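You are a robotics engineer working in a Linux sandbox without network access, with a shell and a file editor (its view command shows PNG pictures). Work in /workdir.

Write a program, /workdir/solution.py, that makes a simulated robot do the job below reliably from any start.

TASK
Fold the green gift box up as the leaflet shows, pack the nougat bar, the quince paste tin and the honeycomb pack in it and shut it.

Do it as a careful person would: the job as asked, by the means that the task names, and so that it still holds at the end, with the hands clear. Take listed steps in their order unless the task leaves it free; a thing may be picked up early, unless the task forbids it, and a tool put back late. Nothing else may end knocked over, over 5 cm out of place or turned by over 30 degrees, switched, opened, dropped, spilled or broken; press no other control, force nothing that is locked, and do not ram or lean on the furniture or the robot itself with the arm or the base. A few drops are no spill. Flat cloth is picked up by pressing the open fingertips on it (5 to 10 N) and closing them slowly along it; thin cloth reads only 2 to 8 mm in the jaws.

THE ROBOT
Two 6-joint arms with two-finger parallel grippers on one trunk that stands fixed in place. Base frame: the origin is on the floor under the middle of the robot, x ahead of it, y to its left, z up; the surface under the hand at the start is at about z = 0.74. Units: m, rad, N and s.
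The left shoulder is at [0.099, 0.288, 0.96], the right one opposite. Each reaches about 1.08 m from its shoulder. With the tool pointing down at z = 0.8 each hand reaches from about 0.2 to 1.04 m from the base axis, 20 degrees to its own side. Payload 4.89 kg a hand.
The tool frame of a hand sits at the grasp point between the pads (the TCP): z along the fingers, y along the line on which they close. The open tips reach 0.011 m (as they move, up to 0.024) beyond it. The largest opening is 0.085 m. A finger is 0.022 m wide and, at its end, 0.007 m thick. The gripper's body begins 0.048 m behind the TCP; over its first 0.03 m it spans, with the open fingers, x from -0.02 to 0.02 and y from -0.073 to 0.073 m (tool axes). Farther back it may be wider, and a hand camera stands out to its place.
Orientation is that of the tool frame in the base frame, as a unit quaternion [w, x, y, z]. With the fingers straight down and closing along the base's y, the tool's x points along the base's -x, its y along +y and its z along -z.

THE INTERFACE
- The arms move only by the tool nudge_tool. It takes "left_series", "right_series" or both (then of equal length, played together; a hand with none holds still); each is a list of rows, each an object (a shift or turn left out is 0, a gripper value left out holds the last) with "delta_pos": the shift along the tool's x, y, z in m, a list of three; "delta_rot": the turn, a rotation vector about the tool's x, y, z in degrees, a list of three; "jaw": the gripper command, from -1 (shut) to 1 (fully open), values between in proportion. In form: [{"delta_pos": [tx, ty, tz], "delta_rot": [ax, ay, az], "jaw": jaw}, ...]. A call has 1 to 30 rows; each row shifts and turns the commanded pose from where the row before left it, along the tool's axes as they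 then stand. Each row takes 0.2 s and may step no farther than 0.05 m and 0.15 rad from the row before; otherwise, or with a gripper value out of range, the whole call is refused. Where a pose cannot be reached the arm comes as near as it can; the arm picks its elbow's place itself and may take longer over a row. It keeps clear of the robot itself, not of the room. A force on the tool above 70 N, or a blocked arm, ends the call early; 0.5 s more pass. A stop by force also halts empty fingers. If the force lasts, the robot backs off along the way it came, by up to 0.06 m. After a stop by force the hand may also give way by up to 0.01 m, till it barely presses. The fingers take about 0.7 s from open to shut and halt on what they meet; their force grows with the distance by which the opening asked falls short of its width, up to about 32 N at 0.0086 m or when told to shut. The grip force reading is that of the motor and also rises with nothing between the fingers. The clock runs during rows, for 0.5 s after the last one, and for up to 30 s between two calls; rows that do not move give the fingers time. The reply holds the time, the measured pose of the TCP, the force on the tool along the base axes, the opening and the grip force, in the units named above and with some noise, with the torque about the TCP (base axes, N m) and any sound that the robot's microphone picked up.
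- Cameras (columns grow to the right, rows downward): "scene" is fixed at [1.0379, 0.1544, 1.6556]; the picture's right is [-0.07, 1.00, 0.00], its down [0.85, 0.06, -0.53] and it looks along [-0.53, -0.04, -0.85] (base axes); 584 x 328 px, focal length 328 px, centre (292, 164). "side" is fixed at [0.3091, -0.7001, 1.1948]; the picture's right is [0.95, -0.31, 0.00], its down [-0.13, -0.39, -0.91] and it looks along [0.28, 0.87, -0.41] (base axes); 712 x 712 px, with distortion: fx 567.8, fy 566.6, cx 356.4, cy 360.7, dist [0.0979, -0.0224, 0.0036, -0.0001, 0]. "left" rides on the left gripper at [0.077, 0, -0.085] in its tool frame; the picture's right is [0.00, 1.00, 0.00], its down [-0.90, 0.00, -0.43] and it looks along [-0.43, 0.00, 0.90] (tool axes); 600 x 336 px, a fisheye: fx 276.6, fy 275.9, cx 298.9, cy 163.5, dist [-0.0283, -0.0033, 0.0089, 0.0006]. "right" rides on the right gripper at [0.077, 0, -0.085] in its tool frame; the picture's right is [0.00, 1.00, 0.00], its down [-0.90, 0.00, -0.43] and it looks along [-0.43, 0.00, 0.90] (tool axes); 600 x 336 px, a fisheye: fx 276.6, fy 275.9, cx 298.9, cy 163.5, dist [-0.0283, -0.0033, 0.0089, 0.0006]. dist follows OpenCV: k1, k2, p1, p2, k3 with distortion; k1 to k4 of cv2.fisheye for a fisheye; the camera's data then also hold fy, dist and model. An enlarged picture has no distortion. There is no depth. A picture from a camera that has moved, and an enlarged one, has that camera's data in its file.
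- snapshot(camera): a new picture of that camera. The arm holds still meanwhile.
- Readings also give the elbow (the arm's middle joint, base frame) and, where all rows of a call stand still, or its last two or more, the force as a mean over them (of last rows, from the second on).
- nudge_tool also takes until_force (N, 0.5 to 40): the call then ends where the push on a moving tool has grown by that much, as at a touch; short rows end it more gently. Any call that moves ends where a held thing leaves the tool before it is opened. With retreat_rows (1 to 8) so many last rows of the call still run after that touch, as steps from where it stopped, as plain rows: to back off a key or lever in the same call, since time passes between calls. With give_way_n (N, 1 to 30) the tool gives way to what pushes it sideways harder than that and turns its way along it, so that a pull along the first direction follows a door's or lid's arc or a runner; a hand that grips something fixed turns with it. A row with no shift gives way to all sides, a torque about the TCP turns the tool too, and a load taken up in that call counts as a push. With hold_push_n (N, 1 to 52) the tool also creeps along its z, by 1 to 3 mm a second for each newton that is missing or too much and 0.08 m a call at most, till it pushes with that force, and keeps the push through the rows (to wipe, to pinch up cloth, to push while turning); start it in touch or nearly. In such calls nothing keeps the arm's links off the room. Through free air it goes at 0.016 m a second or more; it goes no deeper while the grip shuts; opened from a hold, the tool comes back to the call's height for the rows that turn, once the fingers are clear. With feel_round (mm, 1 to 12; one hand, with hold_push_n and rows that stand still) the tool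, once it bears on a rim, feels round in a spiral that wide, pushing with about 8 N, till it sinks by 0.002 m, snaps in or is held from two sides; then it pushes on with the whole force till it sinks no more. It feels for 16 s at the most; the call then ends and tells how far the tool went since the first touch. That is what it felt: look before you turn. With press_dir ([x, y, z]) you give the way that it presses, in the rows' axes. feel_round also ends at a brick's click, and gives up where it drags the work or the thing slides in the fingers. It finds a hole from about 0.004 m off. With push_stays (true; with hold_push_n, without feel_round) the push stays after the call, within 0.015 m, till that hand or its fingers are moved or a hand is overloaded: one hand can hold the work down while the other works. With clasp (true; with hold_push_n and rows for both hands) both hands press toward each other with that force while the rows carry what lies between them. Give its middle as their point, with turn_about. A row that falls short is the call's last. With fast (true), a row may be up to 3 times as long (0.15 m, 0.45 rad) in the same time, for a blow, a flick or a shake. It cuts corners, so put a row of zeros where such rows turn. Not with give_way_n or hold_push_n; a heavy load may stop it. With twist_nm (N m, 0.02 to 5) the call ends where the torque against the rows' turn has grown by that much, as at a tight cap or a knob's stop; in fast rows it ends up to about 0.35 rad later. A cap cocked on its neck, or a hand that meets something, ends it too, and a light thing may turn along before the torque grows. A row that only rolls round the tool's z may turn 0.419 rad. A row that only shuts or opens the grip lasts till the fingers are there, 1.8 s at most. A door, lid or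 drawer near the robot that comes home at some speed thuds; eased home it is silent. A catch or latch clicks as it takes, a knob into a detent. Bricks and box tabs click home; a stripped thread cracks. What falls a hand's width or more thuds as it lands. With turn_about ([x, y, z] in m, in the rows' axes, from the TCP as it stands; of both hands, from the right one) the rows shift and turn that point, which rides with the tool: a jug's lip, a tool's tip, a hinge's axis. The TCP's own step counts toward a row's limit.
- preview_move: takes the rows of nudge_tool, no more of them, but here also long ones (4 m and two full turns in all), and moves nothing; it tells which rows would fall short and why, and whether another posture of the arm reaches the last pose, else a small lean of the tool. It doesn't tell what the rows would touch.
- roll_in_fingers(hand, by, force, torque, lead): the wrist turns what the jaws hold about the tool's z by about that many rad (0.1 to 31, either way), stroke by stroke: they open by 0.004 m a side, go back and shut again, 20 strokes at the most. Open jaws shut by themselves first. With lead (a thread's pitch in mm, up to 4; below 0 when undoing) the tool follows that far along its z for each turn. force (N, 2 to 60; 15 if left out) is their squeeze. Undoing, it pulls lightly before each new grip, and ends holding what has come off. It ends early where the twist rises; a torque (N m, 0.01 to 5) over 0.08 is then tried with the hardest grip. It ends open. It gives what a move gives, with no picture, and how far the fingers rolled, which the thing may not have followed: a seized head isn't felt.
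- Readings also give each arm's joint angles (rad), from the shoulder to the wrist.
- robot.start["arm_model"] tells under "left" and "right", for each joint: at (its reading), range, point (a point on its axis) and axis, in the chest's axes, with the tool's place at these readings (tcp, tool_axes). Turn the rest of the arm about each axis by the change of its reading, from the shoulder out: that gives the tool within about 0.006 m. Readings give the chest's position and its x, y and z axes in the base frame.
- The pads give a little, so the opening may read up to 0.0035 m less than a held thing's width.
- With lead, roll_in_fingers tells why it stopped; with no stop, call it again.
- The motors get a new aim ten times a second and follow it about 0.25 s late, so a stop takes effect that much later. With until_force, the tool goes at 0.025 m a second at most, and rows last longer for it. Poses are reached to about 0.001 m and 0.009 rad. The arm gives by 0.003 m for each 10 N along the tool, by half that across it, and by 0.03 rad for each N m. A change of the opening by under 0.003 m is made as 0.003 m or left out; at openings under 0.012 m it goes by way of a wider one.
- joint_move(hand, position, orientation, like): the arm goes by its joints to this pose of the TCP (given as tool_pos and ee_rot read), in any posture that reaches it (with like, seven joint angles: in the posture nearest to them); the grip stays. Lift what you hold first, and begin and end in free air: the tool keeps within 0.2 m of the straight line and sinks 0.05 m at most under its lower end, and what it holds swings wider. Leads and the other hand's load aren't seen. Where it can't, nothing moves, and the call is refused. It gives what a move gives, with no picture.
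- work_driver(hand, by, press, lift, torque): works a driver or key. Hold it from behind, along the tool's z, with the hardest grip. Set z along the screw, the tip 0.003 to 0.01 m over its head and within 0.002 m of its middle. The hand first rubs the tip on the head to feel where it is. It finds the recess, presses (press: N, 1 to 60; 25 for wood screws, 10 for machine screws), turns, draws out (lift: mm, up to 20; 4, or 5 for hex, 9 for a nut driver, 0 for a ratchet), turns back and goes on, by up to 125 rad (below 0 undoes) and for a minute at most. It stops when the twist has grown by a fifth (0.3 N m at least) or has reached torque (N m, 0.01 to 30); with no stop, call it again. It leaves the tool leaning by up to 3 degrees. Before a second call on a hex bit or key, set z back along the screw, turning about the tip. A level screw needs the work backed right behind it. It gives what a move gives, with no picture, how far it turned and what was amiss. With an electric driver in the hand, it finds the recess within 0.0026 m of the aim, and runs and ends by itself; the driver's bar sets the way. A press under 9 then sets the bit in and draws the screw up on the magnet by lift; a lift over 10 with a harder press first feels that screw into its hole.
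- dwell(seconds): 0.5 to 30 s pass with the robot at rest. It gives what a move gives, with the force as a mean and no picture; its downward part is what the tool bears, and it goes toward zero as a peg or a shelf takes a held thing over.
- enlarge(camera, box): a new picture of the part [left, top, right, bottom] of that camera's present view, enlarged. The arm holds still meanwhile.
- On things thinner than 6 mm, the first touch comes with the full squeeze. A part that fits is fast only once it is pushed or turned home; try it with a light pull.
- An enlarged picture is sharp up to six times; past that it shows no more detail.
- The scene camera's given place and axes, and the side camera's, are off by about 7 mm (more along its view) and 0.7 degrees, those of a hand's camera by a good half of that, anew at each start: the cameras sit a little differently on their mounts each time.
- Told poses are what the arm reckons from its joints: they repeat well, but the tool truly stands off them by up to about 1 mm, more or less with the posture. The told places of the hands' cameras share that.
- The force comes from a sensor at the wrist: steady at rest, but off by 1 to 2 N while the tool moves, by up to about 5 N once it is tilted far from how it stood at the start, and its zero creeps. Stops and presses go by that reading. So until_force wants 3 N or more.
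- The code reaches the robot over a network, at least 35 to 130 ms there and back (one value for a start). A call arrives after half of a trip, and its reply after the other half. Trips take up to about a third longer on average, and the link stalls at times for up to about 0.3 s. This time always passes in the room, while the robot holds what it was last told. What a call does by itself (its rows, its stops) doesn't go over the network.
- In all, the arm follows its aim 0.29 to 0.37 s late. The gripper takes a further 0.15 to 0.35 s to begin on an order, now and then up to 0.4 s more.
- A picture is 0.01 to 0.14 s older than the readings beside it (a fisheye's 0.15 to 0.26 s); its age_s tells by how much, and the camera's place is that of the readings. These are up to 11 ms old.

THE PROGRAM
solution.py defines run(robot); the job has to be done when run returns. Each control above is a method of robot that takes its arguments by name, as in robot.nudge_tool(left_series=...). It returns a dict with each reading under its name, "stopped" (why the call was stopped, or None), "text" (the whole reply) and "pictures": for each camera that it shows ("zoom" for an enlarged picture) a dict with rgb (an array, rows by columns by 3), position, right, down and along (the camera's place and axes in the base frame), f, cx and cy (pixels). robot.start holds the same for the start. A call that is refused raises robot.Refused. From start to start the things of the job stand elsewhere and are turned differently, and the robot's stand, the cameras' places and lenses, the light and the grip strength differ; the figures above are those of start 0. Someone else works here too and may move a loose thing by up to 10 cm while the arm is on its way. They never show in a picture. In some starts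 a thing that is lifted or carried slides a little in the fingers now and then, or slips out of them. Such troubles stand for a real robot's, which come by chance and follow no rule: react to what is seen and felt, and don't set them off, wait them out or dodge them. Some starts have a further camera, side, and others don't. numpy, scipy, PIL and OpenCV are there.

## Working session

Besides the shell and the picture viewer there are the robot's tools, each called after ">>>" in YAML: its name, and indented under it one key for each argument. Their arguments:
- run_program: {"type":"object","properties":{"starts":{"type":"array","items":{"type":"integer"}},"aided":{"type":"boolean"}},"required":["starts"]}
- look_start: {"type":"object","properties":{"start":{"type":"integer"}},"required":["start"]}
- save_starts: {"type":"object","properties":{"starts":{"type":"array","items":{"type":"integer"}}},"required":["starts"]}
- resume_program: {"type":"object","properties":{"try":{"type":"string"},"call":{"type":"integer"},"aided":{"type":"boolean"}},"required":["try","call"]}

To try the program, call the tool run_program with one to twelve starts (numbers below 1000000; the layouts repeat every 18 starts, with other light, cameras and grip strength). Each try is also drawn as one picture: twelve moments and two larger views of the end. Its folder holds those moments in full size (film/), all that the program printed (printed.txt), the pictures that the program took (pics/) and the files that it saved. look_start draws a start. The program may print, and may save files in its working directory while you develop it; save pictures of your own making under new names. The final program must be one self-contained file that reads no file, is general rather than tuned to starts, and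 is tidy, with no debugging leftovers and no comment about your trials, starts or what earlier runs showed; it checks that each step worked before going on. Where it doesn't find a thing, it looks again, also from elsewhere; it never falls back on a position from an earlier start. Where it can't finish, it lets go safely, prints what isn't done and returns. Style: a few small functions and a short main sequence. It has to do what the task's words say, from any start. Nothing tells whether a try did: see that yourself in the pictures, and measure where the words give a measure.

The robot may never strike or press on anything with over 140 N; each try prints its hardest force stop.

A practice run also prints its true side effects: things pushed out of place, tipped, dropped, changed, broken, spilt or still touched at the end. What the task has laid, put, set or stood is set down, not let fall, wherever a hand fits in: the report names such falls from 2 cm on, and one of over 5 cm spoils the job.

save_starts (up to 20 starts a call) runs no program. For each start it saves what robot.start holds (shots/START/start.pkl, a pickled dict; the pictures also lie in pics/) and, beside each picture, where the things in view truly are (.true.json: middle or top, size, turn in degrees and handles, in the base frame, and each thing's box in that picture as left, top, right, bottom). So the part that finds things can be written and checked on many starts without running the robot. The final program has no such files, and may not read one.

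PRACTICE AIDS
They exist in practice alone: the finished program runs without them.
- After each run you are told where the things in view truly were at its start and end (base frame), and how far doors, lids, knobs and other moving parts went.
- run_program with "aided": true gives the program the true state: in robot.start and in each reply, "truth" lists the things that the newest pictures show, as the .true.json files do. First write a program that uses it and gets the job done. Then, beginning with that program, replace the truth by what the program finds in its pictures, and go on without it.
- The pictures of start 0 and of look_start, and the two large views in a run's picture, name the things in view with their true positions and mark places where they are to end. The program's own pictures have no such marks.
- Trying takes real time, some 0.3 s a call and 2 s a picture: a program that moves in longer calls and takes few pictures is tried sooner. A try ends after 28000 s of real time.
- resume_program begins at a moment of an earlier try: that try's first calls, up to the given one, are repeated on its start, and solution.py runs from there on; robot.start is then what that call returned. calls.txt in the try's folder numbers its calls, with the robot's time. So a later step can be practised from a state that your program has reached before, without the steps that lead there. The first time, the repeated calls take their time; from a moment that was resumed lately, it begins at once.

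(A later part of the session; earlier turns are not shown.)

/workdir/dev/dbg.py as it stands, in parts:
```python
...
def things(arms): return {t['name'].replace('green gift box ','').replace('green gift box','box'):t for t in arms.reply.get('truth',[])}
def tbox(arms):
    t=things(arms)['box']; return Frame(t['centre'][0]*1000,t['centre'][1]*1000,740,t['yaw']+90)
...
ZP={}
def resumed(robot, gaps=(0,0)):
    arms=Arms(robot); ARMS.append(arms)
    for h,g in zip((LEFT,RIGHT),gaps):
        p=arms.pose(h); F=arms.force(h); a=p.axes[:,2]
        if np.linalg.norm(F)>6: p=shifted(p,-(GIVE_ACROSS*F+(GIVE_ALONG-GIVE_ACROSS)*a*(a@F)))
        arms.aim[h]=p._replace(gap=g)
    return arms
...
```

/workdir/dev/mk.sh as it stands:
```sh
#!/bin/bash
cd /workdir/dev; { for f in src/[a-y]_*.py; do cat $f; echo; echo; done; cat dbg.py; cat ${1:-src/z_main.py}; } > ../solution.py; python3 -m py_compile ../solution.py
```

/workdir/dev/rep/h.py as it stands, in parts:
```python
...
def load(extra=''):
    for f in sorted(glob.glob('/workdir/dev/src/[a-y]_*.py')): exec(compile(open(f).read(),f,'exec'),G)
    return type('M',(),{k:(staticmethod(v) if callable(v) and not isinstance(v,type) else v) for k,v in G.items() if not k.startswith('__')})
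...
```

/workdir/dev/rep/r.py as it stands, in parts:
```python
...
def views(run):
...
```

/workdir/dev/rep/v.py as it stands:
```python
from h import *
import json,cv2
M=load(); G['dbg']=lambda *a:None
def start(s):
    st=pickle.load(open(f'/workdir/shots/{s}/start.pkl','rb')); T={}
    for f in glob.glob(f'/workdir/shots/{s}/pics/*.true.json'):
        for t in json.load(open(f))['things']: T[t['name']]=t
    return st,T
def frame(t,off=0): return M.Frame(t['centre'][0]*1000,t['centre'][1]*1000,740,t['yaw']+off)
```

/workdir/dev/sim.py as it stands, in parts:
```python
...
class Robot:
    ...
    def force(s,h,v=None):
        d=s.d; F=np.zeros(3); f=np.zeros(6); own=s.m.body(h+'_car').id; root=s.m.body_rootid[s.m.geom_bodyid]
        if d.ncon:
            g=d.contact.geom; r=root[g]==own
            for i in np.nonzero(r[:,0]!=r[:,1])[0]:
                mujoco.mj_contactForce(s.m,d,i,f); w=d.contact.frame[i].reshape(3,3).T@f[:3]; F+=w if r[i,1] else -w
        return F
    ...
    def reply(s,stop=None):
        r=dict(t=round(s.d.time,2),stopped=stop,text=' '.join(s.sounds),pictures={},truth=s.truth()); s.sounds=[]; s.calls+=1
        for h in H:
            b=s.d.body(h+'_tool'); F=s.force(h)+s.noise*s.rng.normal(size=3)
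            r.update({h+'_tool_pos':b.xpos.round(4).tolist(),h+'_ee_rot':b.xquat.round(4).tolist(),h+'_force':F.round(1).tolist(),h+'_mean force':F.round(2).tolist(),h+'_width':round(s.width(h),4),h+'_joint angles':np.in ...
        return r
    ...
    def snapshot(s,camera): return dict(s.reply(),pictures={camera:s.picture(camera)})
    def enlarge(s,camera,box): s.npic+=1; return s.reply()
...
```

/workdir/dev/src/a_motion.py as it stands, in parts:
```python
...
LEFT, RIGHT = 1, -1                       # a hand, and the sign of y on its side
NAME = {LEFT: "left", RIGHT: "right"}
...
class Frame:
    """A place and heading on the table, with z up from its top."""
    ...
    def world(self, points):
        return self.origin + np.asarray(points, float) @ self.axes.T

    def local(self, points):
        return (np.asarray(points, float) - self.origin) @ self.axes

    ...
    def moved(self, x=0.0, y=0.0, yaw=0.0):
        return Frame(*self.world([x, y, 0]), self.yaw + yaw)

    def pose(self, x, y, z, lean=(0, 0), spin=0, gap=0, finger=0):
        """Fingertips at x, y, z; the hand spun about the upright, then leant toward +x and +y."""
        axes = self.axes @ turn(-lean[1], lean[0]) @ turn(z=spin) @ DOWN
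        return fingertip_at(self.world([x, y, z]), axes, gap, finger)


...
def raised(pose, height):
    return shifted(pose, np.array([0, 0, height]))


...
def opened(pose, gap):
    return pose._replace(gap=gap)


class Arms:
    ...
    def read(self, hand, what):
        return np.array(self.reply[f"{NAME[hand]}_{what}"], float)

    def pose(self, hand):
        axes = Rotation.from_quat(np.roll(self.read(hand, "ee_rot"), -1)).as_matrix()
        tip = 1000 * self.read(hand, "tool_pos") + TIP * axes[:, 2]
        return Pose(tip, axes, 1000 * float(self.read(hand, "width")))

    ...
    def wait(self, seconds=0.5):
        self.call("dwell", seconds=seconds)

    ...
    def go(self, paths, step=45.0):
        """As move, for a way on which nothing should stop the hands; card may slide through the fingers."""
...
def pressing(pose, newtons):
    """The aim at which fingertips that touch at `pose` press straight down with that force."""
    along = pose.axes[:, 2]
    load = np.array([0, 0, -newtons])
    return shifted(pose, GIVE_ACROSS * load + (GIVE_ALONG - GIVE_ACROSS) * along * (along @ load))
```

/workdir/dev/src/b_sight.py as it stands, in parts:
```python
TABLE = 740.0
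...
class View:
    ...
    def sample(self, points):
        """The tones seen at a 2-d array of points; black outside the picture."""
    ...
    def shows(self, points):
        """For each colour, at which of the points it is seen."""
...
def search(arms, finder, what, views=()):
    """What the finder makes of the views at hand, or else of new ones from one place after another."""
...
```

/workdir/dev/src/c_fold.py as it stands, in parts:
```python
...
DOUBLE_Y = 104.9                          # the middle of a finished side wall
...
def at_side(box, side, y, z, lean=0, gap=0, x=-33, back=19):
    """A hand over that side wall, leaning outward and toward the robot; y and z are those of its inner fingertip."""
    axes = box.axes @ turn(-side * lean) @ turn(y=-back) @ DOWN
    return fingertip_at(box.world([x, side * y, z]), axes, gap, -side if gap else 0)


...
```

View /workdir/pics/z.png

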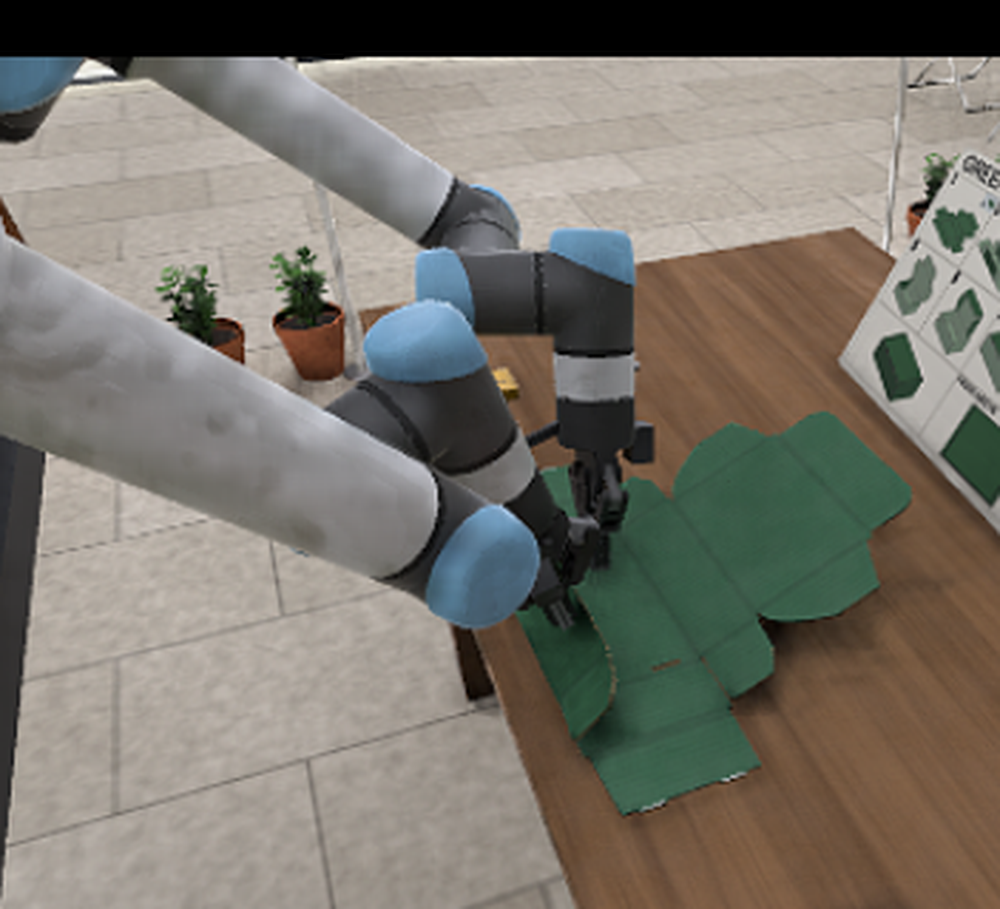

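```bash
cd /workdir; awk '$2>262 && $2<292' runs/016_start2/calls.txt | tr '\n' ';'; echo; grep -E "felt|inspect" runs/016_start2/printed.txt; awk '$2>318 && $2<340' runs/016_start5/calls.txt | tr '\n' ';'; grep -n "PAN=\|PAN =" -A22 dev/sim.py | cut -c1-220 | head -50; python3 - <<'E'
import json
T=json.load(open('/workdir/shots/2/pics/000_scene.true.json'))
for t in (T if isinstance(T,list) else T['things']):
    if 'right' in t['name'] or t['name'].endswith('box'): print({k:v for k,v in t.items() if k not in('box',)})
E
```

```text
143 265.1 s nudge_tool;144 269.6 s nudge_tool;145 271.6 s nudge_tool;146 273.2 s nudge_tool;147 275.6 s nudge_tool;148 277.6 s nudge_tool;149 279.9 s nudge_tool;150 282.3 s nudge_tool;151 285.1 s nudge_tool;152 286.9 s nudge_tool;153 288.6 s nudge_tool;154 291.3 s nudge_tool;
   . inspect at [505.2  -1.6] 1.3 error [0.2 0.3] 0.3 
   . inspect at [503.2  -3. ] 0.6 error [1.2 1. ] -0.4 
   . inspect at [502.6  -3.1] 0.5 error [0.7 0.8] -0.5 
   . inspect at [503.1  -3. ] 0.6 error [1.1 1. ] -0.4 
   . inspect at [502.9  -3.6] 0.9 error [-0.1  0.4] -0.1 
   . felt at [502.9  -3.2] 0.9 error [-0.1 -0.2] -0.1 
   . inspect at [501.4 -44.9] 3.7 error [-0.5  0.2] -0.3 
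   . felt at [501.5 -46.3] 3.7 error [-0.5 -0.3] -0.3 
    roll_side_wall(arms, felt, side)
174 319.4 s nudge_tool;175 321.7 s nudge_tool;176 324.1 s nudge_tool;177 326.1 s nudge_tool;178 328.4 s nudge_tool;179 330.8 s nudge_tool;180 333.6 s nudge_tool;181 335.5 s nudge_tool;182 337.7 s nudge_tool;183 338.8 s dwell;184 338.9 s snapshot;185 339.1 s snapshot;27:PAN=panels()
28-GOODS={'nougat bar':((150,52,18),'.7 .1 .12',0.15),'quince paste tin':((95,55,18),'.85 .7 .15',0.11),'honeycomb pack':((85,55,18),'.9 .9 .88',0.09)}
29-def box_xml(c,yaw,mu):
30-    meshes=[]
31-    def body(name):
32-        n,par,piv,ax,poly,L=[p for p in PAN if p[0]==name][0]; poly=np.array(poly,float)
33-        o=np.array(piv if piv else (0,0),float)
34-        pp=[p for p in PAN if p[0]==par]; po=np.array(pp[0][2] if pp and pp[0][2] else (0,0),float)
35-        area=abs(np.sum(poly[:,0]*np.roll(poly[:,1],1)-poly[:,1]*np.roll(poly[:,0],1)))/2e6
36-        if par is None: x=f'<body name="{n}" pos="{S(c[0],c[1],TZ+.0015)}" euler="0 0 {np.radians(yaw)}"><freejoint name="box"/>'
37-        else: x=f'<body name="{n}" pos="{mm(*(o-po),0)}"><joint name="{n}" axis="{S(ax)}" damping="{0.003*L/100}" armature="2e-5" stiffness="1" frictionloss="{0.021*L/210}" solimpfriction=".995 .999 .001" solreffricti
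38-        q=poly-o; col={'box':'.25 .55 .35'}.get(n,'.45 .75 .4' if 'ear' in n or 'wing' in n or 'tuck' in n else '.2 .6 .55' if 'inner' in n else '.3 .62 .4')
39-        a=f'name="{n}" class="card" rgba="{col} 1" mass="{area*0.48}" friction="{mu}"'
40-        if len(q)==4 and 'inner' not in n: x+=f'<geom {a} type="box" pos="{mm(*q.mean(0),0)}" size="{mm(*np.ptp(q,axis=0)/2,1.5)}"/>'
41-        else:
42-            meshes.append(f'<mesh name="{n}" vertex="{mm([[*v,z] for v in q for z in(-1.5,1.5)])}"/>'); x+=f'<geom {a} type="mesh" mesh="{n}"/>'
43-        return x+''.join(body(p[0]) for p in PAN if p[1]==n)+'</body>'
44-    return body('box'),''.join(meshes)
45-def bar(name,a,b,hx,ht):
46-    a,b=np.array(a,float),np.array(b,float); d=b-a
47-    return f'<geom name="{name}" class="grip" type="box" pos="{mm(0,*(a+b)/2)}" size="{mm(hx,ht,np.linalg.norm(d)/2)}" euler="{-np.arctan2(d[0],d[1])} 0 0"/>'
48-def grip_xml(h):
49-    def finger(s,q):
{'name': 'green gift box', 'centre': [0.668, -0.049, 0.741], 'size': [0.216, 0.133, 0.003], 'yaw': 153.0, 'tilt': 0, 'foot_top_z': [0.74, 0.743]}
{'name': 'green gift box right lid wing', 'centre': [0.471, -0.171, 0.741], 'handles': [[0.443, -0.173, 0.741]], 'moves': 'turns', 'axis': [0.45, 0.89, 0.0], 'pivot': [0.494, -0.179, 0.741], 'now': 0.0, 'shut_open': [90.0, 0.0]}
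{'name': 'green gift box right front ear', 'centre': [0.592, 0.099, 0.741], 'handles': [[0.568, 0.107, 0.741]], 'moves': 'turns', 'axis': [0.45, 0.89, 0.0], 'pivot': [0.62, 0.088, 0.741], 'now': -0.0, 'shut_open': [90.0, 0.0]}
{'name': 'green gift box right back ear', 'centre': [0.504, -0.075, 0.741], 'handles': [[0.484, -0.061, 0.741]], 'moves': 'turns', 'axis': [0.45, 0.89, 0.0], 'pivot': [0.53, -0.09, 0.741], 'now': 0.0, 'shut_open': [90.0, 0.0]}
```

```bash
cd /workdir; sed -n 8,26p dev/sim.py | cut -c1-250; mkdir -p dev/exp; cat > dev/exp/tab1.py <<'E'
def fine(arms, tag, side, box):
    T=things(arms); n=NAME[side]; g=lambda k:T.get(n+' '+k,{}).get('now',np.nan)
    new=arms.reply['text']; b=tbox(arms) if 'box' in T else box
    print(tag,'OW %.1f WT %.1f IW %.1f FE %.1f BE %.1f'%(g('outer wall'),g('wall top'),g('inner wall'),g('front ear'),g('back ear')),'top',b.local(arms.pose(side).tip),arms.force(side),'foot',b.local(arms.pose(-side).tip),arms.force(-side),'CLICK'*('click' in new))
def tab_zoom(arms,box,side,hand,x):
    ZP[NAME[hand]]=arms.robot.snapshot(camera=NAME[hand])['pictures'][NAME[hand]]
    pic=ZP[NAME[hand]]; Q=(box.world([x,side*101,6])/1000-pic['position'])@np.column_stack([pic['right'],pic['down'],pic['along']])
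    r=np.hypot(*Q[:2]); a=np.arctan2(r,Q[2]); u,v=pic['cx']+pic['f']*a*Q[0]/r,pic['cy']+pic['f']*a*Q[1]/r
    arms.robot.enlarge(camera=NAME[hand],box=[int(max(0,u-60)),int(max(0,v-45)),int(min(600,u+60)),int(min(336,v+45))])
def run(robot):
    side=RIGHT; arms=resumed(robot); box=Frame(502.9,-3.2,TABLE,0.9).moved(y=-side*0)
    def foot(y, z):
        return box.pose(-1, side * y, z, (-1, -side * 43))
    arms.wait(); fine(arms,'start',side,box)
    tab_zoom(arms,box,side,-side,-38)
    loose, top = opened(at_side(box, side, DOUBLE_Y, 36), 19), at_side(box, side, 103.5, 74)
    arms.go({side: [loose, raised(loose, 48), raised(top, 12)]}); fine(arms,'let go',side,box)
    arms.go({side: [top]}, step=4); fine(arms,'top',side,box)
    for f in (10,20,38):
        arms.go({side: [pressing(top, f)]*2}, step=4); fine(arms,f'press {f}',side,box)
    tab_zoom(arms,box,side,-side,-38)
    arms.go({side: [top]}, step=4); fine(arms,'top',side,box)
    arms.go({-side: [pressing(foot(99, 7.1), 22)]*2}, step=3); fine(arms,'foot 99',side,box)
    arms.go({side: [pressing(top, 38)]*2}, step=4); fine(arms,'press 38',side,box)
    tab_zoom(arms,box,side,-side,-38)
    arms.go({side: [pressing(top, 70)]*2}, step=2); fine(arms,'press 70',side,box)
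    for y in (96,93,90,87):
        arms.go({side: [top]}, step=4)
        arms.go({-side: [pressing(foot(y, 7.1), 22)]*2}, step=3); fine(arms,f'foot {y}',side,box)
        arms.go({side: [pressing(top, 38)]*2}, step=4); fine(arms,'press 38',side,box)
E
sh dev/mk.sh exp/tab1.py
```

```text
def mm(*v): return S(np.ravel(v)/1000)
def rect(x0,x1,y0,y1): return [(x0,y0),(x1,y0),(x1,y1),(x0,y1)]
def panels():
    P=[('box',None,None,None,rect(-66.5,66.5,-108.3,108.3),0)]
    P.append(('front wall','box',(-66.5,0),(0,1,0),rect(-130.5,-66.5,-105,105),210))
    P.append(('back wall','box',(66.5,0),(0,-1,0),rect(66.5,131.5,-105,105),210))
    P.append(('lid','back wall',(131.5,0),(0,-1,0),rect(131.5,261.3,-97.4,97.4),195))
    arc=[(297.5+22*np.sin(a),70+22*np.cos(a)) for a in np.linspace(0,np.pi/2,4)]
    P.append(('tuck flap','lid',(261.3,0),(0,-1,0),[(261.3,92)]+arc+[(x,-y) for x,y in arc[::-1]]+[(261.3,-92)],184))
    for n,s in(('left',1),('right',-1)):
        f=lambda L,sx=1:[(sx*x,s*y) for x,y in L]
        ear=[(69.95,105),(130,105),(126,141),(113,166.5),(72,166.5),(69.95,163.5)]
        P.append((n+' front ear','front wall',(-100,s*105),(s,0,0),f(ear,-1),61))
        P.append((n+' back ear','back wall',(100,s*105),(s,0,0),f(ear),61))
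        P.append((n+' outer wall','box',(0,s*108.3),(s,0,0),f(rect(-68,68,108.3,173.3)),136))
        P.append((n+' wall top',n+' outer wall',(0,s*173.3),(s,0,0),f(rect(-64,64,173.3,180.1)),142))
        P.append((n+' inner wall',n+' wall top',(0,s*180.1),(s,0,0),f([(-64,180.1),(64,180.1),(61,243.0),(-61,243.0)]),128))
        P.append((n+' lid wing','lid',(195,s*97.4),(s,0,0),f([(134,97.4),(136,108),(143,120),(160,137),(200,152.5),(235,152.5),(255,97.4)]),121))
    return P
```

>>> resume_program:
  try: "016_start2"
  call: 148
  aided: true

```text
start 2: the program ran to its end; ended at 314 s after 28 calls; force stops 0; side effects: gift box is still touched; gift box right roll is still touched; picture: runs/017_start2/film.png
truly, at the start (base frame, m): green gift box middle [0.668, -0.049, 0.741], turned 153.0 degrees; nougat bar middle [0.569, -0.426, 0.749], turned 158.0 degrees; green gift box inside top [0.667, -0.052, 0.743], turned 153.0 degrees; quince paste tin middle [0.474, 0.272, 0.749], turned 16.0 degrees; honeycomb pack middle [0.668, 0.401, 0.749], turned -34.0 degrees; green gift box left lid wing middle [0.687, -0.28, 0.741], turned to 0.0 degrees (shut 90.0, open 0.0); green gift box lid middle [0.58, -0.224, 0.741], turned to 0.0 degrees (shut 90.0, open 0.0); green gift box left back ear middle [0.745, -0.197, 0.741], turned to 0.0 degrees (shut 90.0, open 0.0); green gift box tuck flap middle [0.537, -0.308, 0.741], turned to -0.0 degrees (shut 90.0, open 0.0); green gift box back wall middle [0.624, -0.137, 0.741], turned to -0.0 degrees (shut 90.0, open 0.0); green gift box left outer wall middle [0.794, -0.112, 0.741], turned to 0.0 degrees (shut 90.0, open 0.0); green gift box left wall top middle [0.826, -0.128, 0.741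], turned to 0.0 degrees (shut 90.0, open 0.0); green gift box left inner wall middle [0.858, -0.144, 0.741], turned to 0.0 degrees (shut 90.0, open 0.0); green gift box right lid wing middle [0.471, -0.171, 0.741], turned to 0.0 degrees (shut 90.0, open 0.0); green gift box right front ear middle [0.592, 0.099, 0.741], turned to -0.0 degrees (shut 90.0, open 0.0); green gift box right back ear middle [0.504, -0.075, 0.741], turned to 0.0 degrees (shut 90.0, open 0.0)
truly, at the end (base frame, m): green gift box middle [0.504, 0.002, 0.741], turned -89.0 degrees; nougat bar middle [0.559, -0.44, 0.749], turned -180.0 degrees; green gift box inside top [0.508, 0.002, 0.743], turned -89.0 degrees; quince paste tin middle [0.5, 0.44, 0.749], turned 0.0 degrees; honeycomb pack middle [0.678, 0.44, 0.749], turned 0.0 degrees; green gift box right inner wall middle [0.506, -0.099, 0.774], turned to 85.8 degrees (shut 90.0, open 0.0); green gift box right outer wall middle [0.506, -0.106, 0.774], turned to 90.4 degrees (shut 90.0, open 0.0); green gift box right front ear middle [0.468, -0.104, 0.774], turned to 90.0 degrees (shut 90.0, open 0.0); green gift box right back ear middle [0.543, -0.103, 0.774], turned to 90.0 degrees (shut 90.0, open 0.0); green gift box right wall top middle [0.506, -0.102, 0.806], turned to 93.6 degrees (shut 90.0, open 0.0); green gift box front wall middle [0.437, 0.001, 0.774], turned to 88.1 degrees (shut 90.0, open 0.0); green gift box back wall middle [0.572, 0.003, 0.774], turned to 88.3 degrees (shut 90.0, open 0.0); green gift box right lid wing middle [0.576, -0.119, 0.873], turned to 0.0 degrees (shut 90.0, open 0.0); green gift box lid middle [0.574, 0.003, 0.871], turned to 0.6 degrees (shut 90.0, open 0.0); green gift box left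 front ear middle [0.465, 0.108, 0.774], turned to 86.0 degrees (shut 90.0, open 0.0); green gift box left back ear middle [0.54, 0.109, 0.774], turned to 86.7 degrees (shut 90.0, open 0.0)
truly, parts that move: green gift box left lid wing turns from 90 (shut) to 0 (open) degrees: 0 at the start, 0 to 0.1 on the way, 0.1 at the end; green gift box lid turns from 90 (shut) to 0 (open) degrees: 0 at the start, -0.1 to 1.4 on the way, 0.6 at the end; green gift box left back ear turns from 90 (shut) to 0 (open) degrees: 0 at the start, -45.2 to 152.2 on the way, 86.7 at the end; green gift box tuck flap turns from 90 (shut) to 0 (open) degrees: -0 at the start, -0 to 0.1 on the way, 0.1 at the end; green gift box back wall turns from 90 (shut) to 0 (open) degrees: -0 at the start, -0 to 153 on the way, 88.3 at the end; green gift box left outer wall turns from 90 (shut) to 0 (open) degrees: 0 at the start, 0 to 0.5 on the way, 0 at the end; green gift box left wall top turns from 90 (shut) to 0 (open) degrees: 0 at the start, 0 to 0.7 on the way, 0.7 at the end; green gift box left inner wall turns from 90 (shut) to 0 (open) degrees: 0 at the start, 0 to 0 on the way, -0 at the end
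start OW 90.4 WT 58.6 IW 120.9 FE 90.0 BE 90.0 top [ -34.4 -104.6   35. ] [ 0.8 -1.1  1.6] foot [ -2.3 -94.9   6.3] [-4.6  5.6 14. ] 
let go OW 90.4 WT 58.5 IW 119.9 FE 90.0 BE 90.0 top [ -34.6 -101.3   86.1] [-0.6 -0.2 -0.3] foot [ -2.3 -95.    6.4] [-4.5  5.5 13.8] 
top OW 90.4 WT 58.5 IW 119.9 FE 90.0 BE 90.0 top [ -34.2 -101.8   74.8] [-0.2 -0.4  2.5] foot [ -2.3 -95.1   6.4] [-4.3  5.7 13.7] 
press 10 OW 90.4 WT 66.3 IW 112.5 FE 90.0 BE 90.0 top [ -34.2 -101.1   73.7] [-3.6 -1.1 10.3] foot [ -2.3 -95.    6.3] [-3.8  5.1 13.4] 
press 20 OW 90.3 WT 68.7 IW 110.3 FE 89.9 BE 89.9 top [ -34.2 -101.    73.3] [-5.8 -0.6 18.8] foot [ -2.3 -95.    6.3] [-3.5  4.9 13. ] 
press 38 OW 90.4 WT 68.7 IW 110.2 FE 90.0 BE 90.0 top [ -34.3 -100.8   73. ] [-10.9  -3.4  34.4] foot [ -2.2 -95.1   6.4] [-2.8  4.9 12.8] 
top OW 90.0 WT 68.5 IW 110.3 FE 89.6 BE 89.6 top [ -34.  -101.8   74. ] [-0.2 -0.7  2.3] foot [ -2.2 -95.1   6.4] [-4.   5.2 13.5] 
foot 99 OW 90.1 WT 68.0 IW 111.1 FE 89.7 BE 89.7 top [ -34.  -101.8   74. ] [-0.2 -1.   2.8] foot [ -2.3 -95.5   6.1] [-2.1 11.  16.4] 
press 38 OW 90.4 WT 94.0 IW 86.4 FE 90.0 BE 90.0 top [ -34.  -100.4   70.8] [-10.5  -0.5  27.9] foot [ -2.2 -95.6   6.1] [-0.9 10.1 15.4] CLICK
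press 70 OW 90.4 WT 94.1 IW 86.3 FE 90.0 BE 90.0 top [ -34.  -100.3   70.1] [-19.3  -5.4  55. ] foot [ -2.2 -95.7   6.1] [ 0.8  9.7 14.4] 
foot 96 OW 89.6 WT 93.1 IW 86.3 FE 89.6 BE 89.6 top [ -33.9 -100.2   72.5] [-0.8  0.   0.1] foot [ -2.2 -95.2   6.3] [ 0.4  0.9 15.4] 
press 38 OW 89.6 WT 94.8 IW 85.6 FE 89.6 BE 89.6 top [-32.3 -98.6  69.2] [-4.9  3.3 18.5] foot [ -2.2 -95.3   6.3] [ 1.1  0.2 14.8] 
foot 93 OW 89.6 WT 93.7 IW 85.7 FE 89.6 BE 89.6 top [ -33.9 -103.4   74.5] [-0.5 -0.2 -0.7] foot [ -2.4 -95.7   6.1] [ 0.  -6.  14.9] 
press 38 OW 90.4 WT 93.7 IW 85.7 FE 90.0 BE 90.0 top [ -33.5 -102.4   70.8] [-8.9 -2.8 24.7] foot [ -2.3 -95.6   6.1] [ 1.3 -6.  14.2] 
foot 90 OW 89.6 WT 93.6 IW 85.7 FE 89.6 BE 89.6 top [ -34.  -104.6   73.7] [-0.1  0.3 -0.6] foot [ -2.2 -95.    6.1] [-1.2 -5.3 15.3] 
press 38 OW 90.4 WT 93.6 IW 85.7 FE 90.0 BE 90.0 top [ -33.8 -104.5   71.2] [-10.   -1.7  27.2] foot [ -2.2 -95.9   6.1] [ 0.  -5.5 13.9] 
foot 87 OW 89.6 WT 93.6 IW 85.8 FE 89.6 BE 89.6 top [ -33.9 -108.3   73.9] [-0.4  0.1 -0.7] foot [ -1.9 -95.3   6.2] [-0.4 -5.9 16.3] 
press 38 OW 90.4 WT 93.6 IW 85.8 FE 90.0 BE 90.0 top [ -34.  -107.6   71.2] [-10.1  -1.4  27.4] foot [ -1.9 -95.2   6.2] [ 1.1 -5.9 15. ]
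```

```bash
cd /workdir; grep -hE "carried.*False" runs/016_start*/printed.txt | cut -c1-200; for s in 9 14 11; do echo == $s; sed -n '/wall pinched\|taken.*LOW=90/,$p' runs/016_start$s/printed.txt | grep -E "good|taken|carried|set down|packed|wall pinched|locate" | sed -E 's/\|.*\| \[0/| [0/' | cut -c1-130 | head -30; done; grep -h -B1 "FALLBACK" runs/016_start*/printed.txt | cut -c1-100;  grep -h "\. fit" runs/016_start*/printed.txt | awk '{split($3,a,"/"); if (a[2]>0) printf "%.2f %s %s %s %s\n", a[1]/a[2], $3,$4,$5,$6}' | sort -n | head -30 | tr '\n' ';'
```

```text
== 9
[316s] wall pinched 9.6 | [0.502, -0.004, 0.742] 1.0 0 L [ 0.4  0.4 -0.2] R [-0.1  0.4 -0.1]
   . locate at [618.2  -0.9] -0.5 error [0.2 0.1] -0.5 
   . good nougat bar error [1.4 1.2] 0.0
[331s] taken 50.7 6.8 | [0.618, -0.001, 0.741] 0.0 0 L [ 0.7  0.3 -0.1] R [ 0.2  0.3 -0.7]
[334s] carried 50.7 True | [0.618, -0.001, 0.741] 0.0 0 L [ 0.7  0.2 -0.2] R [ 0.4 -0.5 -1.3]
   . locate at [618.3  -1.2] -0.5 error [ 0.3 -0.2] -0.5 
[339s] carried 50.7 True | [0.618, -0.001, 0.741] 0.0 0 L [-0.1  0.7  0.1] R [ 0.1 -0.2 -2.2]
[342s] set down | [0.618, -0.001, 0.741] 0.0 0 L [-0.1  0.4  0.3] R [-0.6 -0.8  1.3]
   . packed (array([-1.8,  5.7,  3. ]), np.float64(90.0))
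   . good quince paste tin error [-0.8 -0.7] 0.3
[357s] taken 55.1 16.7 | [0.618, -0.001, 0.741] 0.0 0 L [ 0.8  0.  -0.1] R [0.1 0.5 0.3]
[360s] carried 55.1 True | [0.618, -0.001, 0.741] 0.0 0 L [ 0.6 -0.2 -0.7] R [-0.3  0.4 -0.2]
   . locate at [618.2   0.9] -0.2 error [0.2 1.9] -0.2 
[366s] carried 55.1 True | [0.618, -0.001, 0.741] 0.0 0 L [ 1.   0.4 -0.6] R [0.1 0.3 0.2]
[370s] set down | [0.618, -0.001, 0.741] 0.0 0 L [ 1.  -0.2 -0.9] R [0.4 0.2 0.1]
   . packed (array([-1.8,  4.2, 21. ]), np.float64(-90.0))
   . good honeycomb pack error [3.  0.8] 0.0
[385s] taken 54.3 9.2 | [0.618, -0.001, 0.741] 0.0 0 L [ 1.  -0.1  0.2] R [ 0.1  0.1 -0.3]
[388s] carried 54.3 True | [0.618, -0.001, 0.741] 0.0 0 L [ 0.   0.2 -0.8] R [ 0.2  0.2 -0.1]
   . locate at [618.2   0.7] -0.3 error [0.2 1.7] -0.3 
[394s] carried 54.3 True | [0.618, -0.001, 0.741] 0.0 0 L [ 0.6  0.4 -0.5] R [0. 0. 0.]
[397s] set down | [0.618, -0.001, 0.741] 0.0 0 L [0.8 0.2 1.9] R [-0.1 -0.1 -0.2]
   . packed (array([-0.2, -0.3, 39. ]), np.float64(-90.0))
   . locate at [618.6  -0.8] -0.3 error [0.6 0.2] -0.3 
   . locate at [618.9  -1.2] -0.2 error [ 0.9 -0.2] -0.2 
== 14
[271s] taken 51.2 5.8 | [0.605, -0.005, 0.741] 1.0 0 L [-0.1 -0.1 -0.1] R [-0.3 -0.1 -0.3]
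[275s] carried 51.2 True | [0.605, -0.005, 0.741] 1.0 0 L [ 0.4 -0.2  0.3] R [-0.1 -0.8 -1.5]
   . locate at [606.1  -6.1] 1.1 error [ 1.1 -1.1] 0.1 
[280s] carried 50.8 True | [0.605, -0.005, 0.741] 1.0 0 L [ 0.2 -0.1  0.5] R [ 0.2 -0.3 -1.5]
[283s] set down | [0.605, -0.005, 0.741] 1.0 0 L [0.4 0.1 0.3] R [-0.1 -0.6 -1.6]
   . packed (array([0.2, 7.5, 3. ]), np.float64(91.39717864990236))
   . good quince paste tin error [1.3 0.2] -1.0
[299s] taken 55.2 16.8 | [0.605, -0.005, 0.741] 1.0 0 L [0.4 0.2 0.1] R [-0.2 -0.6 -0.2]
[301s] carried 55.2 True | [0.605, -0.005, 0.741] 1.0 0 L [-0.1  0.5 -1.2] R [-0.3 -0.5 -0.4]
   . locate at [605.9  -3.4] 1.1 error [0.9 1.6] 0.1 
[306s] carried 55.2 True | [0.605, -0.005, 0.741] 1.0 0 L [ 0.   0.1 -0.6] R [ 0.1 -0.7 -0.6]
[309s] set down | [0.605, -0.005, 0.741] 1.0 0 L [ 0.  -0.3 -0.3] R [-0.2 -0.6 -0.6]
   . packed (array([-1.8,  0.6, 21. ]), np.float64(-87.87889862060547))
   . good honeycomb pack error [-2.9  0.5] -0.3
[326s] taken 54.8 7.6 | [0.605, -0.005, 0.741] 1.0 0 L [0.5 0.1 0.4] R [-0.3 -0.6  0.1]
[329s] carried 54.8 True | [0.605, -0.005, 0.741] 1.0 0 L [ 0.5 -0.3 -0.2] R [-0.6 -0.4 -0.3]
   . locate at [605.9  -3.6] 1.2 error [0.9 1.4] 0.2 
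[335s] carried 54.8 True | [0.605, -0.005, 0.741] 1.0 0 L [ 0.2  0.3 -0.6] R [-0.2 -0.6 -0.7]
[337s] set down | [0.605, -0.005, 0.741] 1.0 0 L [-0.3  0.4  1.4] R [ 0.2 -0.6  0. ]
   . packed (array([-0.7, -0.2, 39. ]), np.float64(-90.0))
   . locate at [606.2  -5.5] 1.1 error [ 1.2 -0.6] 0.1 
   . locate at [605.3  -6.9] 2.2 error [ 1.3 -1. ] 0.2 
== 11
[315s] taken 51.2 4.2 | [0.606, -0.002, 0.741] 0.0 0 L [-0.2 -0.1  0.5] R [-0.8  0.3 -0.7]
[318s] carried 51.2 True | [0.606, -0.002, 0.741] 0.0 0 L [-0.2 -0.3  0.5] R [-0.1  0.5 -1.9]
   . locate at [607.5  -3. ] -0.2 error [ 1.5 -1. ] -0.2 
[323s] carried 51.2 True | [0.606, -0.002, 0.741] 0.0 0 L [-0.3  0.   0.5] R [-0.6 -0.4 -2. ]
[326s] set down | [0.606, -0.002, 0.741] 0.0 0 L [-0.3 -0.2  0.7] R [ 0.2  1.3 -0.3]
   . packed (array([-1.,  8.,  3.]), np.float64(90.0))
   . good quince paste tin error [-1.5  0.3] 0.0
[342s] taken 55.2 17.2 | [0.606, -0.002, 0.741] 0.0 0 L [-0.2 -0.2  0.1] R [-0.9  0.2 -0.5]
[344s] carried 55.2 True | [0.606, -0.002, 0.741] 0.0 0 L [-0.1 -0.1 -1. ] R [-0.4  0.2 -0.3]
   . locate at [606.7   0.6] -0.3 error [0.7 2.6] -0.3 
[350s] carried 55.2 True | [0.606, -0.002, 0.741] 0.0 0 L [-0.3 -0.3 -0.4] R [-0.5  0.7 -0.8]
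[352s] set down | [0.606, -0.002, 0.741] 0.0 0 L [-0.2  0.  -0.4] R [-0.7  0.4 -0.5]
   . packed (array([-1. ,  5.7, 21. ]), np.float64(-90.0))
   . good honeycomb pack error [ 1.5 -1.8] 0.0
[369s] taken 54.8 5.1 | [0.606, -0.002, 0.741] 0.0 0 L [0.4 0.6 1.7] R [-0.5  0.5 -0.1]
[371s] carried 54.8 True | [0.606, -0.002, 0.741] 0.0 0 L [-0.3 -0.3 -0.5] R [-0.5  0.4 -0.1]
   . locate at [606.8   0.3] -0.2 error [0.8 2.3] -0.2 
[377s] carried 54.8 True | [0.606, -0.002, 0.741] 0.0 0 L [-0.5 -0.2 -0.5] R [-0.3  0.5  0.2]
[380s] set down | [0.606, -0.002, 0.741] 0.0 0 L [-0.4 -0.3  0.9] R [-0.3  0.3 -0.1]
   . packed (array([-0.2, -0.5, 39. ]), np.float64(-91.08092415332796))
   . locate at [607.2  -3. ] -0.2 error [ 1.2 -1. ] -0.2 
   . locate at [606.9  -3.5] 1.0 error [ 0.9 -0.5] -0.0 
   . fit 16/16 [6.3 9.7]
   . locate at [576.  -83.6] -44.2 error [113.9  -9.9] -2.2 FALLBACK
--
   . fit 84/95 [47. 37.]
   . locate at [606.6 -12. ] -9.0 error [ 1.5 58. ] -0.0 FALLBACK
--
   . fit 13/32 [7. 6.]
   . locate at [599.5 -14.7] -2.3 error [10.4  5.3] 13.7 FALLBACK
0.41 13/32 [7. 6.] ;0.43 6/14 [2.6 3.4] ;0.50 5/10 [3.6 1.4] ;0.55 6/11 [6. 0.] ;0.59 19/32 [18.4 0.6] ;0.65 129/198 [86.7 42.3] ;0.69 121/176 [68.8 52.2] ;0.71 119/168 [63.1 55.9] ;0.71 130/183 [78.7 51.3] ;0.76 191/252 [114. 77.] ;0.79 110/139 [67.8 42.2] ;0.80 150/187 [112. 38.] ;0.80 150/187 [112. 38.] ;0.80 150/188 [112. 38.] ;0.80 150/188 [112. 38.] ;0.81 1096/1358 [715.7 380.3] ;0.81 138/170 [91.5 46.5] ;0.81 145/179 [97.6 47.4] ;0.82 151/185 [112. 39.] ;0.82 152/185 [112. 40.] ;0.83 150/181 [112. 38.] ;0.84 152/181 [112. 40.] ;0.84 155/185 [112. 43.] ;0.84 184/218 [105.7 78.3] ;0.85 849/999 [543.6 305.4] ;0.86 1072/1244 [761.3 310.7] ;0.86 12/14 [12. 0.] ;0.86 149/174 [89.7 59.3] ;0.86 173/200 [110.3 62.7] ;0.86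 183/213 [108.4 74.6] ;
```

```bash
cd /workdir; grep -h -o "[a-z]* hand out of reach.*" runs/016_start*/printed.txt | sort | uniq -c | head -5 | cut -c1-200; cat dev/rep/r.py; ls runs/016_start0/pics | grep png | tr '\n' ' '; awk '$3=="snapshot"{printf "%s:%s ",$1,$2}' runs/016_start0/calls.txt; cat dev/rep/h.py
```

```text
      4 left hand out of reach, approached as far as the arm can: row 1 (row 1: joint 3 at its end (1 is at the shoulder); short by 0
      1 left hand out of reach, approached as far as the arm can: row 1 (row 1: the arm would meet the robot's body; short by 0
      1 left hand out of reach, approached as far as the arm can: row 3 (row 3: joint 3 at its end (1 is at the shoulder); short by 0
      1 left hand out of reach, approached as far as the arm can: row 4 (row 4: joint 3 at its end (1 is at the shoulder); short by 0
      1 left hand out of reach, approached as far as the arm can: row 7 (row 7: the arm would meet the robot's body; short by 0
from v import *
import re,os
G['note']=lambda *a:None
def views(run):
    d=f'/workdir/runs/{run}'; txt=open(d+'/printed.txt').read(); m=re.search(r'mounts \[(.*?)\] \[(.*?)\]',txt)
    mounts={'left':np.array(m[1].split(),float),'right':np.array(m[2].split(),float)} if m else {}
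    V={}
    for f in sorted(glob.glob(d+'/pics/*.png'),key=lambda f:(int(os.path.basename(f).split('_')[0]),f)):
        k=os.path.basename(f)[:-4]; c=k.split('_')[1]; j=f[:-4]+'.json'
        if not os.path.exists(j): j=f'{d}/pics/000_{c}.json'
        p=json.load(open(j)); p['rgb']=cv2.imread(f)[:,:,::-1]; V[k]=M.View(p,mounts.setdefault(c,np.zeros(6)))
    return V,mounts
000_left.png 000_right.png 000_scene.png 000_side.png 003_left.png 004_right.png 007_scene.png 011_left.png 012_right.png 016_left.png 017_right.png 020_left.png 026_left.png 030_left.png 043_right.png 057_left.png 058_right.png 066_left.png 067_right.png 086_right.png 102_left.png 116_left.png 122_right.png 139_right.png 163_left.png 186_left.png 187_right.png 190_left.png 191_right.png 192_scene.png 195_left.png 196_right.png 197_scene.png 200_left.png 201_right.png 202_scene.png 205_left.png 206_right.png 207_scene.png 210_left.png 211_right.png 212_scene.png 215_left.png 216_right.png 219_left.png 220_right.png 221_scene.png 224_left.png 225_right.png 226_scene.png 229_left.png 230_right.png 231_scene.png 234_left.png 235_right.png 236_scene.png 239_left.png 240_right.png 241_scene.png import sys,glob,pickle,time,numpy as np; sys.path.insert(0,'/workdir/dev')
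import sim
np.set_printoptions(precision=1,suppress=True,linewidth=200)
G={}
def load(extra=''):
    for f in sorted(glob.glob('/workdir/dev/src/[a-y]_*.py')): exec(compile(open(f).read(),f,'exec'),G)
    return type('M',(),{k:(staticmethod(v) if callable(v) and not isinstance(v,type) else v) for k,v in G.items() if not k.startswith('__')})
def world(xe=.45,off=85,y=0.02,yaw=0,start=0,shots=True,view=None,**kw):
    lay=dict(c=(xe+off/1000,y),yaw=yaw,xe=xe,start=start,goods={'nougat bar':(xe+.25,-.5,20),'quince paste tin':(xe+.1,.5,40),'honeycomb pack':(xe+.25,.5,0)})
    r=sim.Robot(lay,**kw)
    if view: r.view=view
    r.quiet=False
    def dbg(tag,*a):
        if r.quiet: return
        r.status(tag)
        if shots: r.shot(tag)
    G['dbg']=dbg
    return r,G['Arms'](r)
def true_box(r):
    t=r.truth()[0]; return G['Frame'](t['centre'][0]*1000,t['centre'][1]*1000,740,t['yaw']+90)
```

```bash
cd /workdir/dev/rep; cat > v5.py <<'E'
from r import *
import sys
def patch(x0,x1,y0,y1): return np.array([(x,y,0) for x in np.arange(x0,x1+1,4) for y in np.arange(y0,y1+1,4)],float)
tiles=[]
for s in (0,2,5,9,11,14):
    run=f'016_start{s}'; V,_=views(run); txt=open(f'/workdir/runs/{run}/printed.txt').read()
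    ins=re.findall(r'inspect at \[\s*(\S+)\s+(\S+?)\s*\] (\S+)',txt)
    calls=[l.split() for l in open(f'/workdir/runs/{run}/calls.txt')]
    t0=float(re.search(r'\[(\d+)s\] held',txt)[1]); snaps=[float(c[1]) for c in calls if c[3]=='snapshot']
    keys=[k for k in V if not k.startswith('000') and 'zoom' not in k]
    keys=[k for k,t in zip(keys,snaps) if t>t0][:5]
    for k,(x,y,a),tag in zip(keys,ins,('front wall','L before','L after','R before','R after')):
        box=M.Frame(float(x),float(y),740,float(a)); side=1 if 'left' in k else -1; out=[]
        for nm,P in (('fw',patch(-110,-90,50,90)),('fe',patch(-112,-78,120,160)),('be',patch(82,118,128,160))):
            sh=V[k].shows(box.world(P*[1,side,1])[None]); out.append(f"{nm} bare {(sh['wood']|sh['floor']).mean():.2f} green {sh['green'].mean():.2f}")
        print(s,k,tag,' | '.join(out))
        if s in (0,9):
            g=np.stack(np.meshgrid(np.arange(200,-170,-1.5),np.arange(260,-20,-1.5)*side,[0],indexing='ij'),-1)[:,:,0]
            im=np.clip(V[k].sample(box.world(g))*[125,95,71],0,255).astype(np.uint8).copy()
            for x0,x1,y0,y1 in((-110,-90,50,90),(-112,-78,120,160),(82,118,128,160)): cv2.rectangle(im,(int((260-y0)/1.5),int((200-x0)/1.5)),(int((260-y1)/1.5),int((200-x1)/1.5)),(255,0,255),1)
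            tiles.append(im)
cv2.imwrite('/workdir/pics/z.png',np.vstack([np.hstack(tiles[:5]),np.hstack(tiles[5:10])])[:,:,::-1])
E
python3 v5.py
```

```text
0 086_right front wall fw bare 0.97 green 0.00 | fe bare 0.70 green 0.23 | be bare 0.00 green 1.00
0 102_left L before fw bare 1.00 green 0.00 | fe bare 0.59 green 0.30 | be bare 0.07 green 0.86
0 116_left L after fw bare 1.00 green 0.00 | fe bare 0.59 green 0.29 | be bare 1.00 green 0.00
0 122_right R before fw bare 1.00 green 0.00 | fe bare 0.65 green 0.25 | be bare 0.10 green 0.82
0 139_right R after fw bare 1.00 green 0.00 | fe bare 1.00 green 0.00 | be bare 1.00 green 0.00
2 113_right front wall fw bare 1.00 green 0.00 | fe bare 0.70 green 0.18 | be bare 0.00 green 1.00
2 128_left L before fw bare 1.00 green 0.00 | fe bare 0.66 green 0.25 | be bare 0.11 green 0.79
2 142_left L after fw bare 1.00 green 0.00 | fe bare 1.00 green 0.00 | be bare 1.00 green 0.00
2 148_right R before fw bare 1.00 green 0.00 | fe bare 0.57 green 0.31 | be bare 0.08 green 0.84
2 165_right R after fw bare 1.00 green 0.00 | fe bare 1.00 green 0.00 | be bare 1.00 green 0.00
5 124_right front wall fw bare 1.00 green 0.00 | fe bare 0.70 green 0.20 | be bare 0.00 green 1.00
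5 138_left L before fw bare 1.00 green 0.00 | fe bare 0.70 green 0.22 | be bare 0.10 green 0.80
5 152_left L after fw bare 1.00 green 0.00 | fe bare 1.00 green 0.00 | be bare 1.00 green 0.00
5 157_right R before fw bare 0.97 green 0.00 | fe bare 0.59 green 0.31 | be bare 0.09 green 0.83
5 174_right R after fw bare 0.95 green 0.00 | fe bare 1.00 green 0.00 | be bare 1.00 green 0.00
9 112_right front wall fw bare 1.00 green 0.00 | fe bare 0.68 green 0.23 | be bare 0.00 green 1.00
9 126_left L before fw bare 1.00 green 0.00 | fe bare 0.71 green 0.24 | be bare 0.11 green 0.80
9 140_left L after fw bare 1.00 green 0.00 | fe bare 1.00 green 0.00 | be bare 1.00 green 0.00
9 146_right R before fw bare 0.98 green 0.00 | fe bare 0.55 green 0.35 | be bare 0.07 green 0.86
9 163_right R after fw bare 0.98 green 0.00 | fe bare 1.00 green 0.00 | be bare 1.00 green 0.00
11 090_right front wall fw bare 1.00 green 0.00 | fe bare 0.72 green 0.18 | be bare 0.00 green 1.00
11 105_left L before fw bare 0.92 green 0.00 | fe bare 0.63 green 0.27 | be bare 0.08 green 0.86
11 119_left L after fw bare 1.00 green 0.00 | fe bare 1.00 green 0.00 | be bare 1.00 green 0.00
11 125_right R before fw bare 0.98 green 0.00 | fe bare 0.59 green 0.31 | be bare 0.06 green 0.89
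11 142_right R after fw bare 1.00 green 0.00 | fe bare 1.00 green 0.00 | be bare 1.00 green 0.00
14 062_right front wall fw bare 0.97 green 0.00 | fe bare 0.71 green 0.20 | be bare 0.00 green 1.00
14 078_left L before fw bare 1.00 green 0.00 | fe bare 0.67 green 0.23 | be bare 0.04 green 0.90
14 092_left L after fw bare 1.00 green 0.00 | fe bare 0.98 green 0.00 | be bare 1.00 green 0.00
14 098_right R before fw bare 1.00 green 0.00 | fe bare 0.55 green 0.35 | be bare 0.06 green 0.89
14 116_right R after fw bare 0.98 green 0.00 | fe bare 1.00 green 0.00 | be bare 1.00 green 0.00
```

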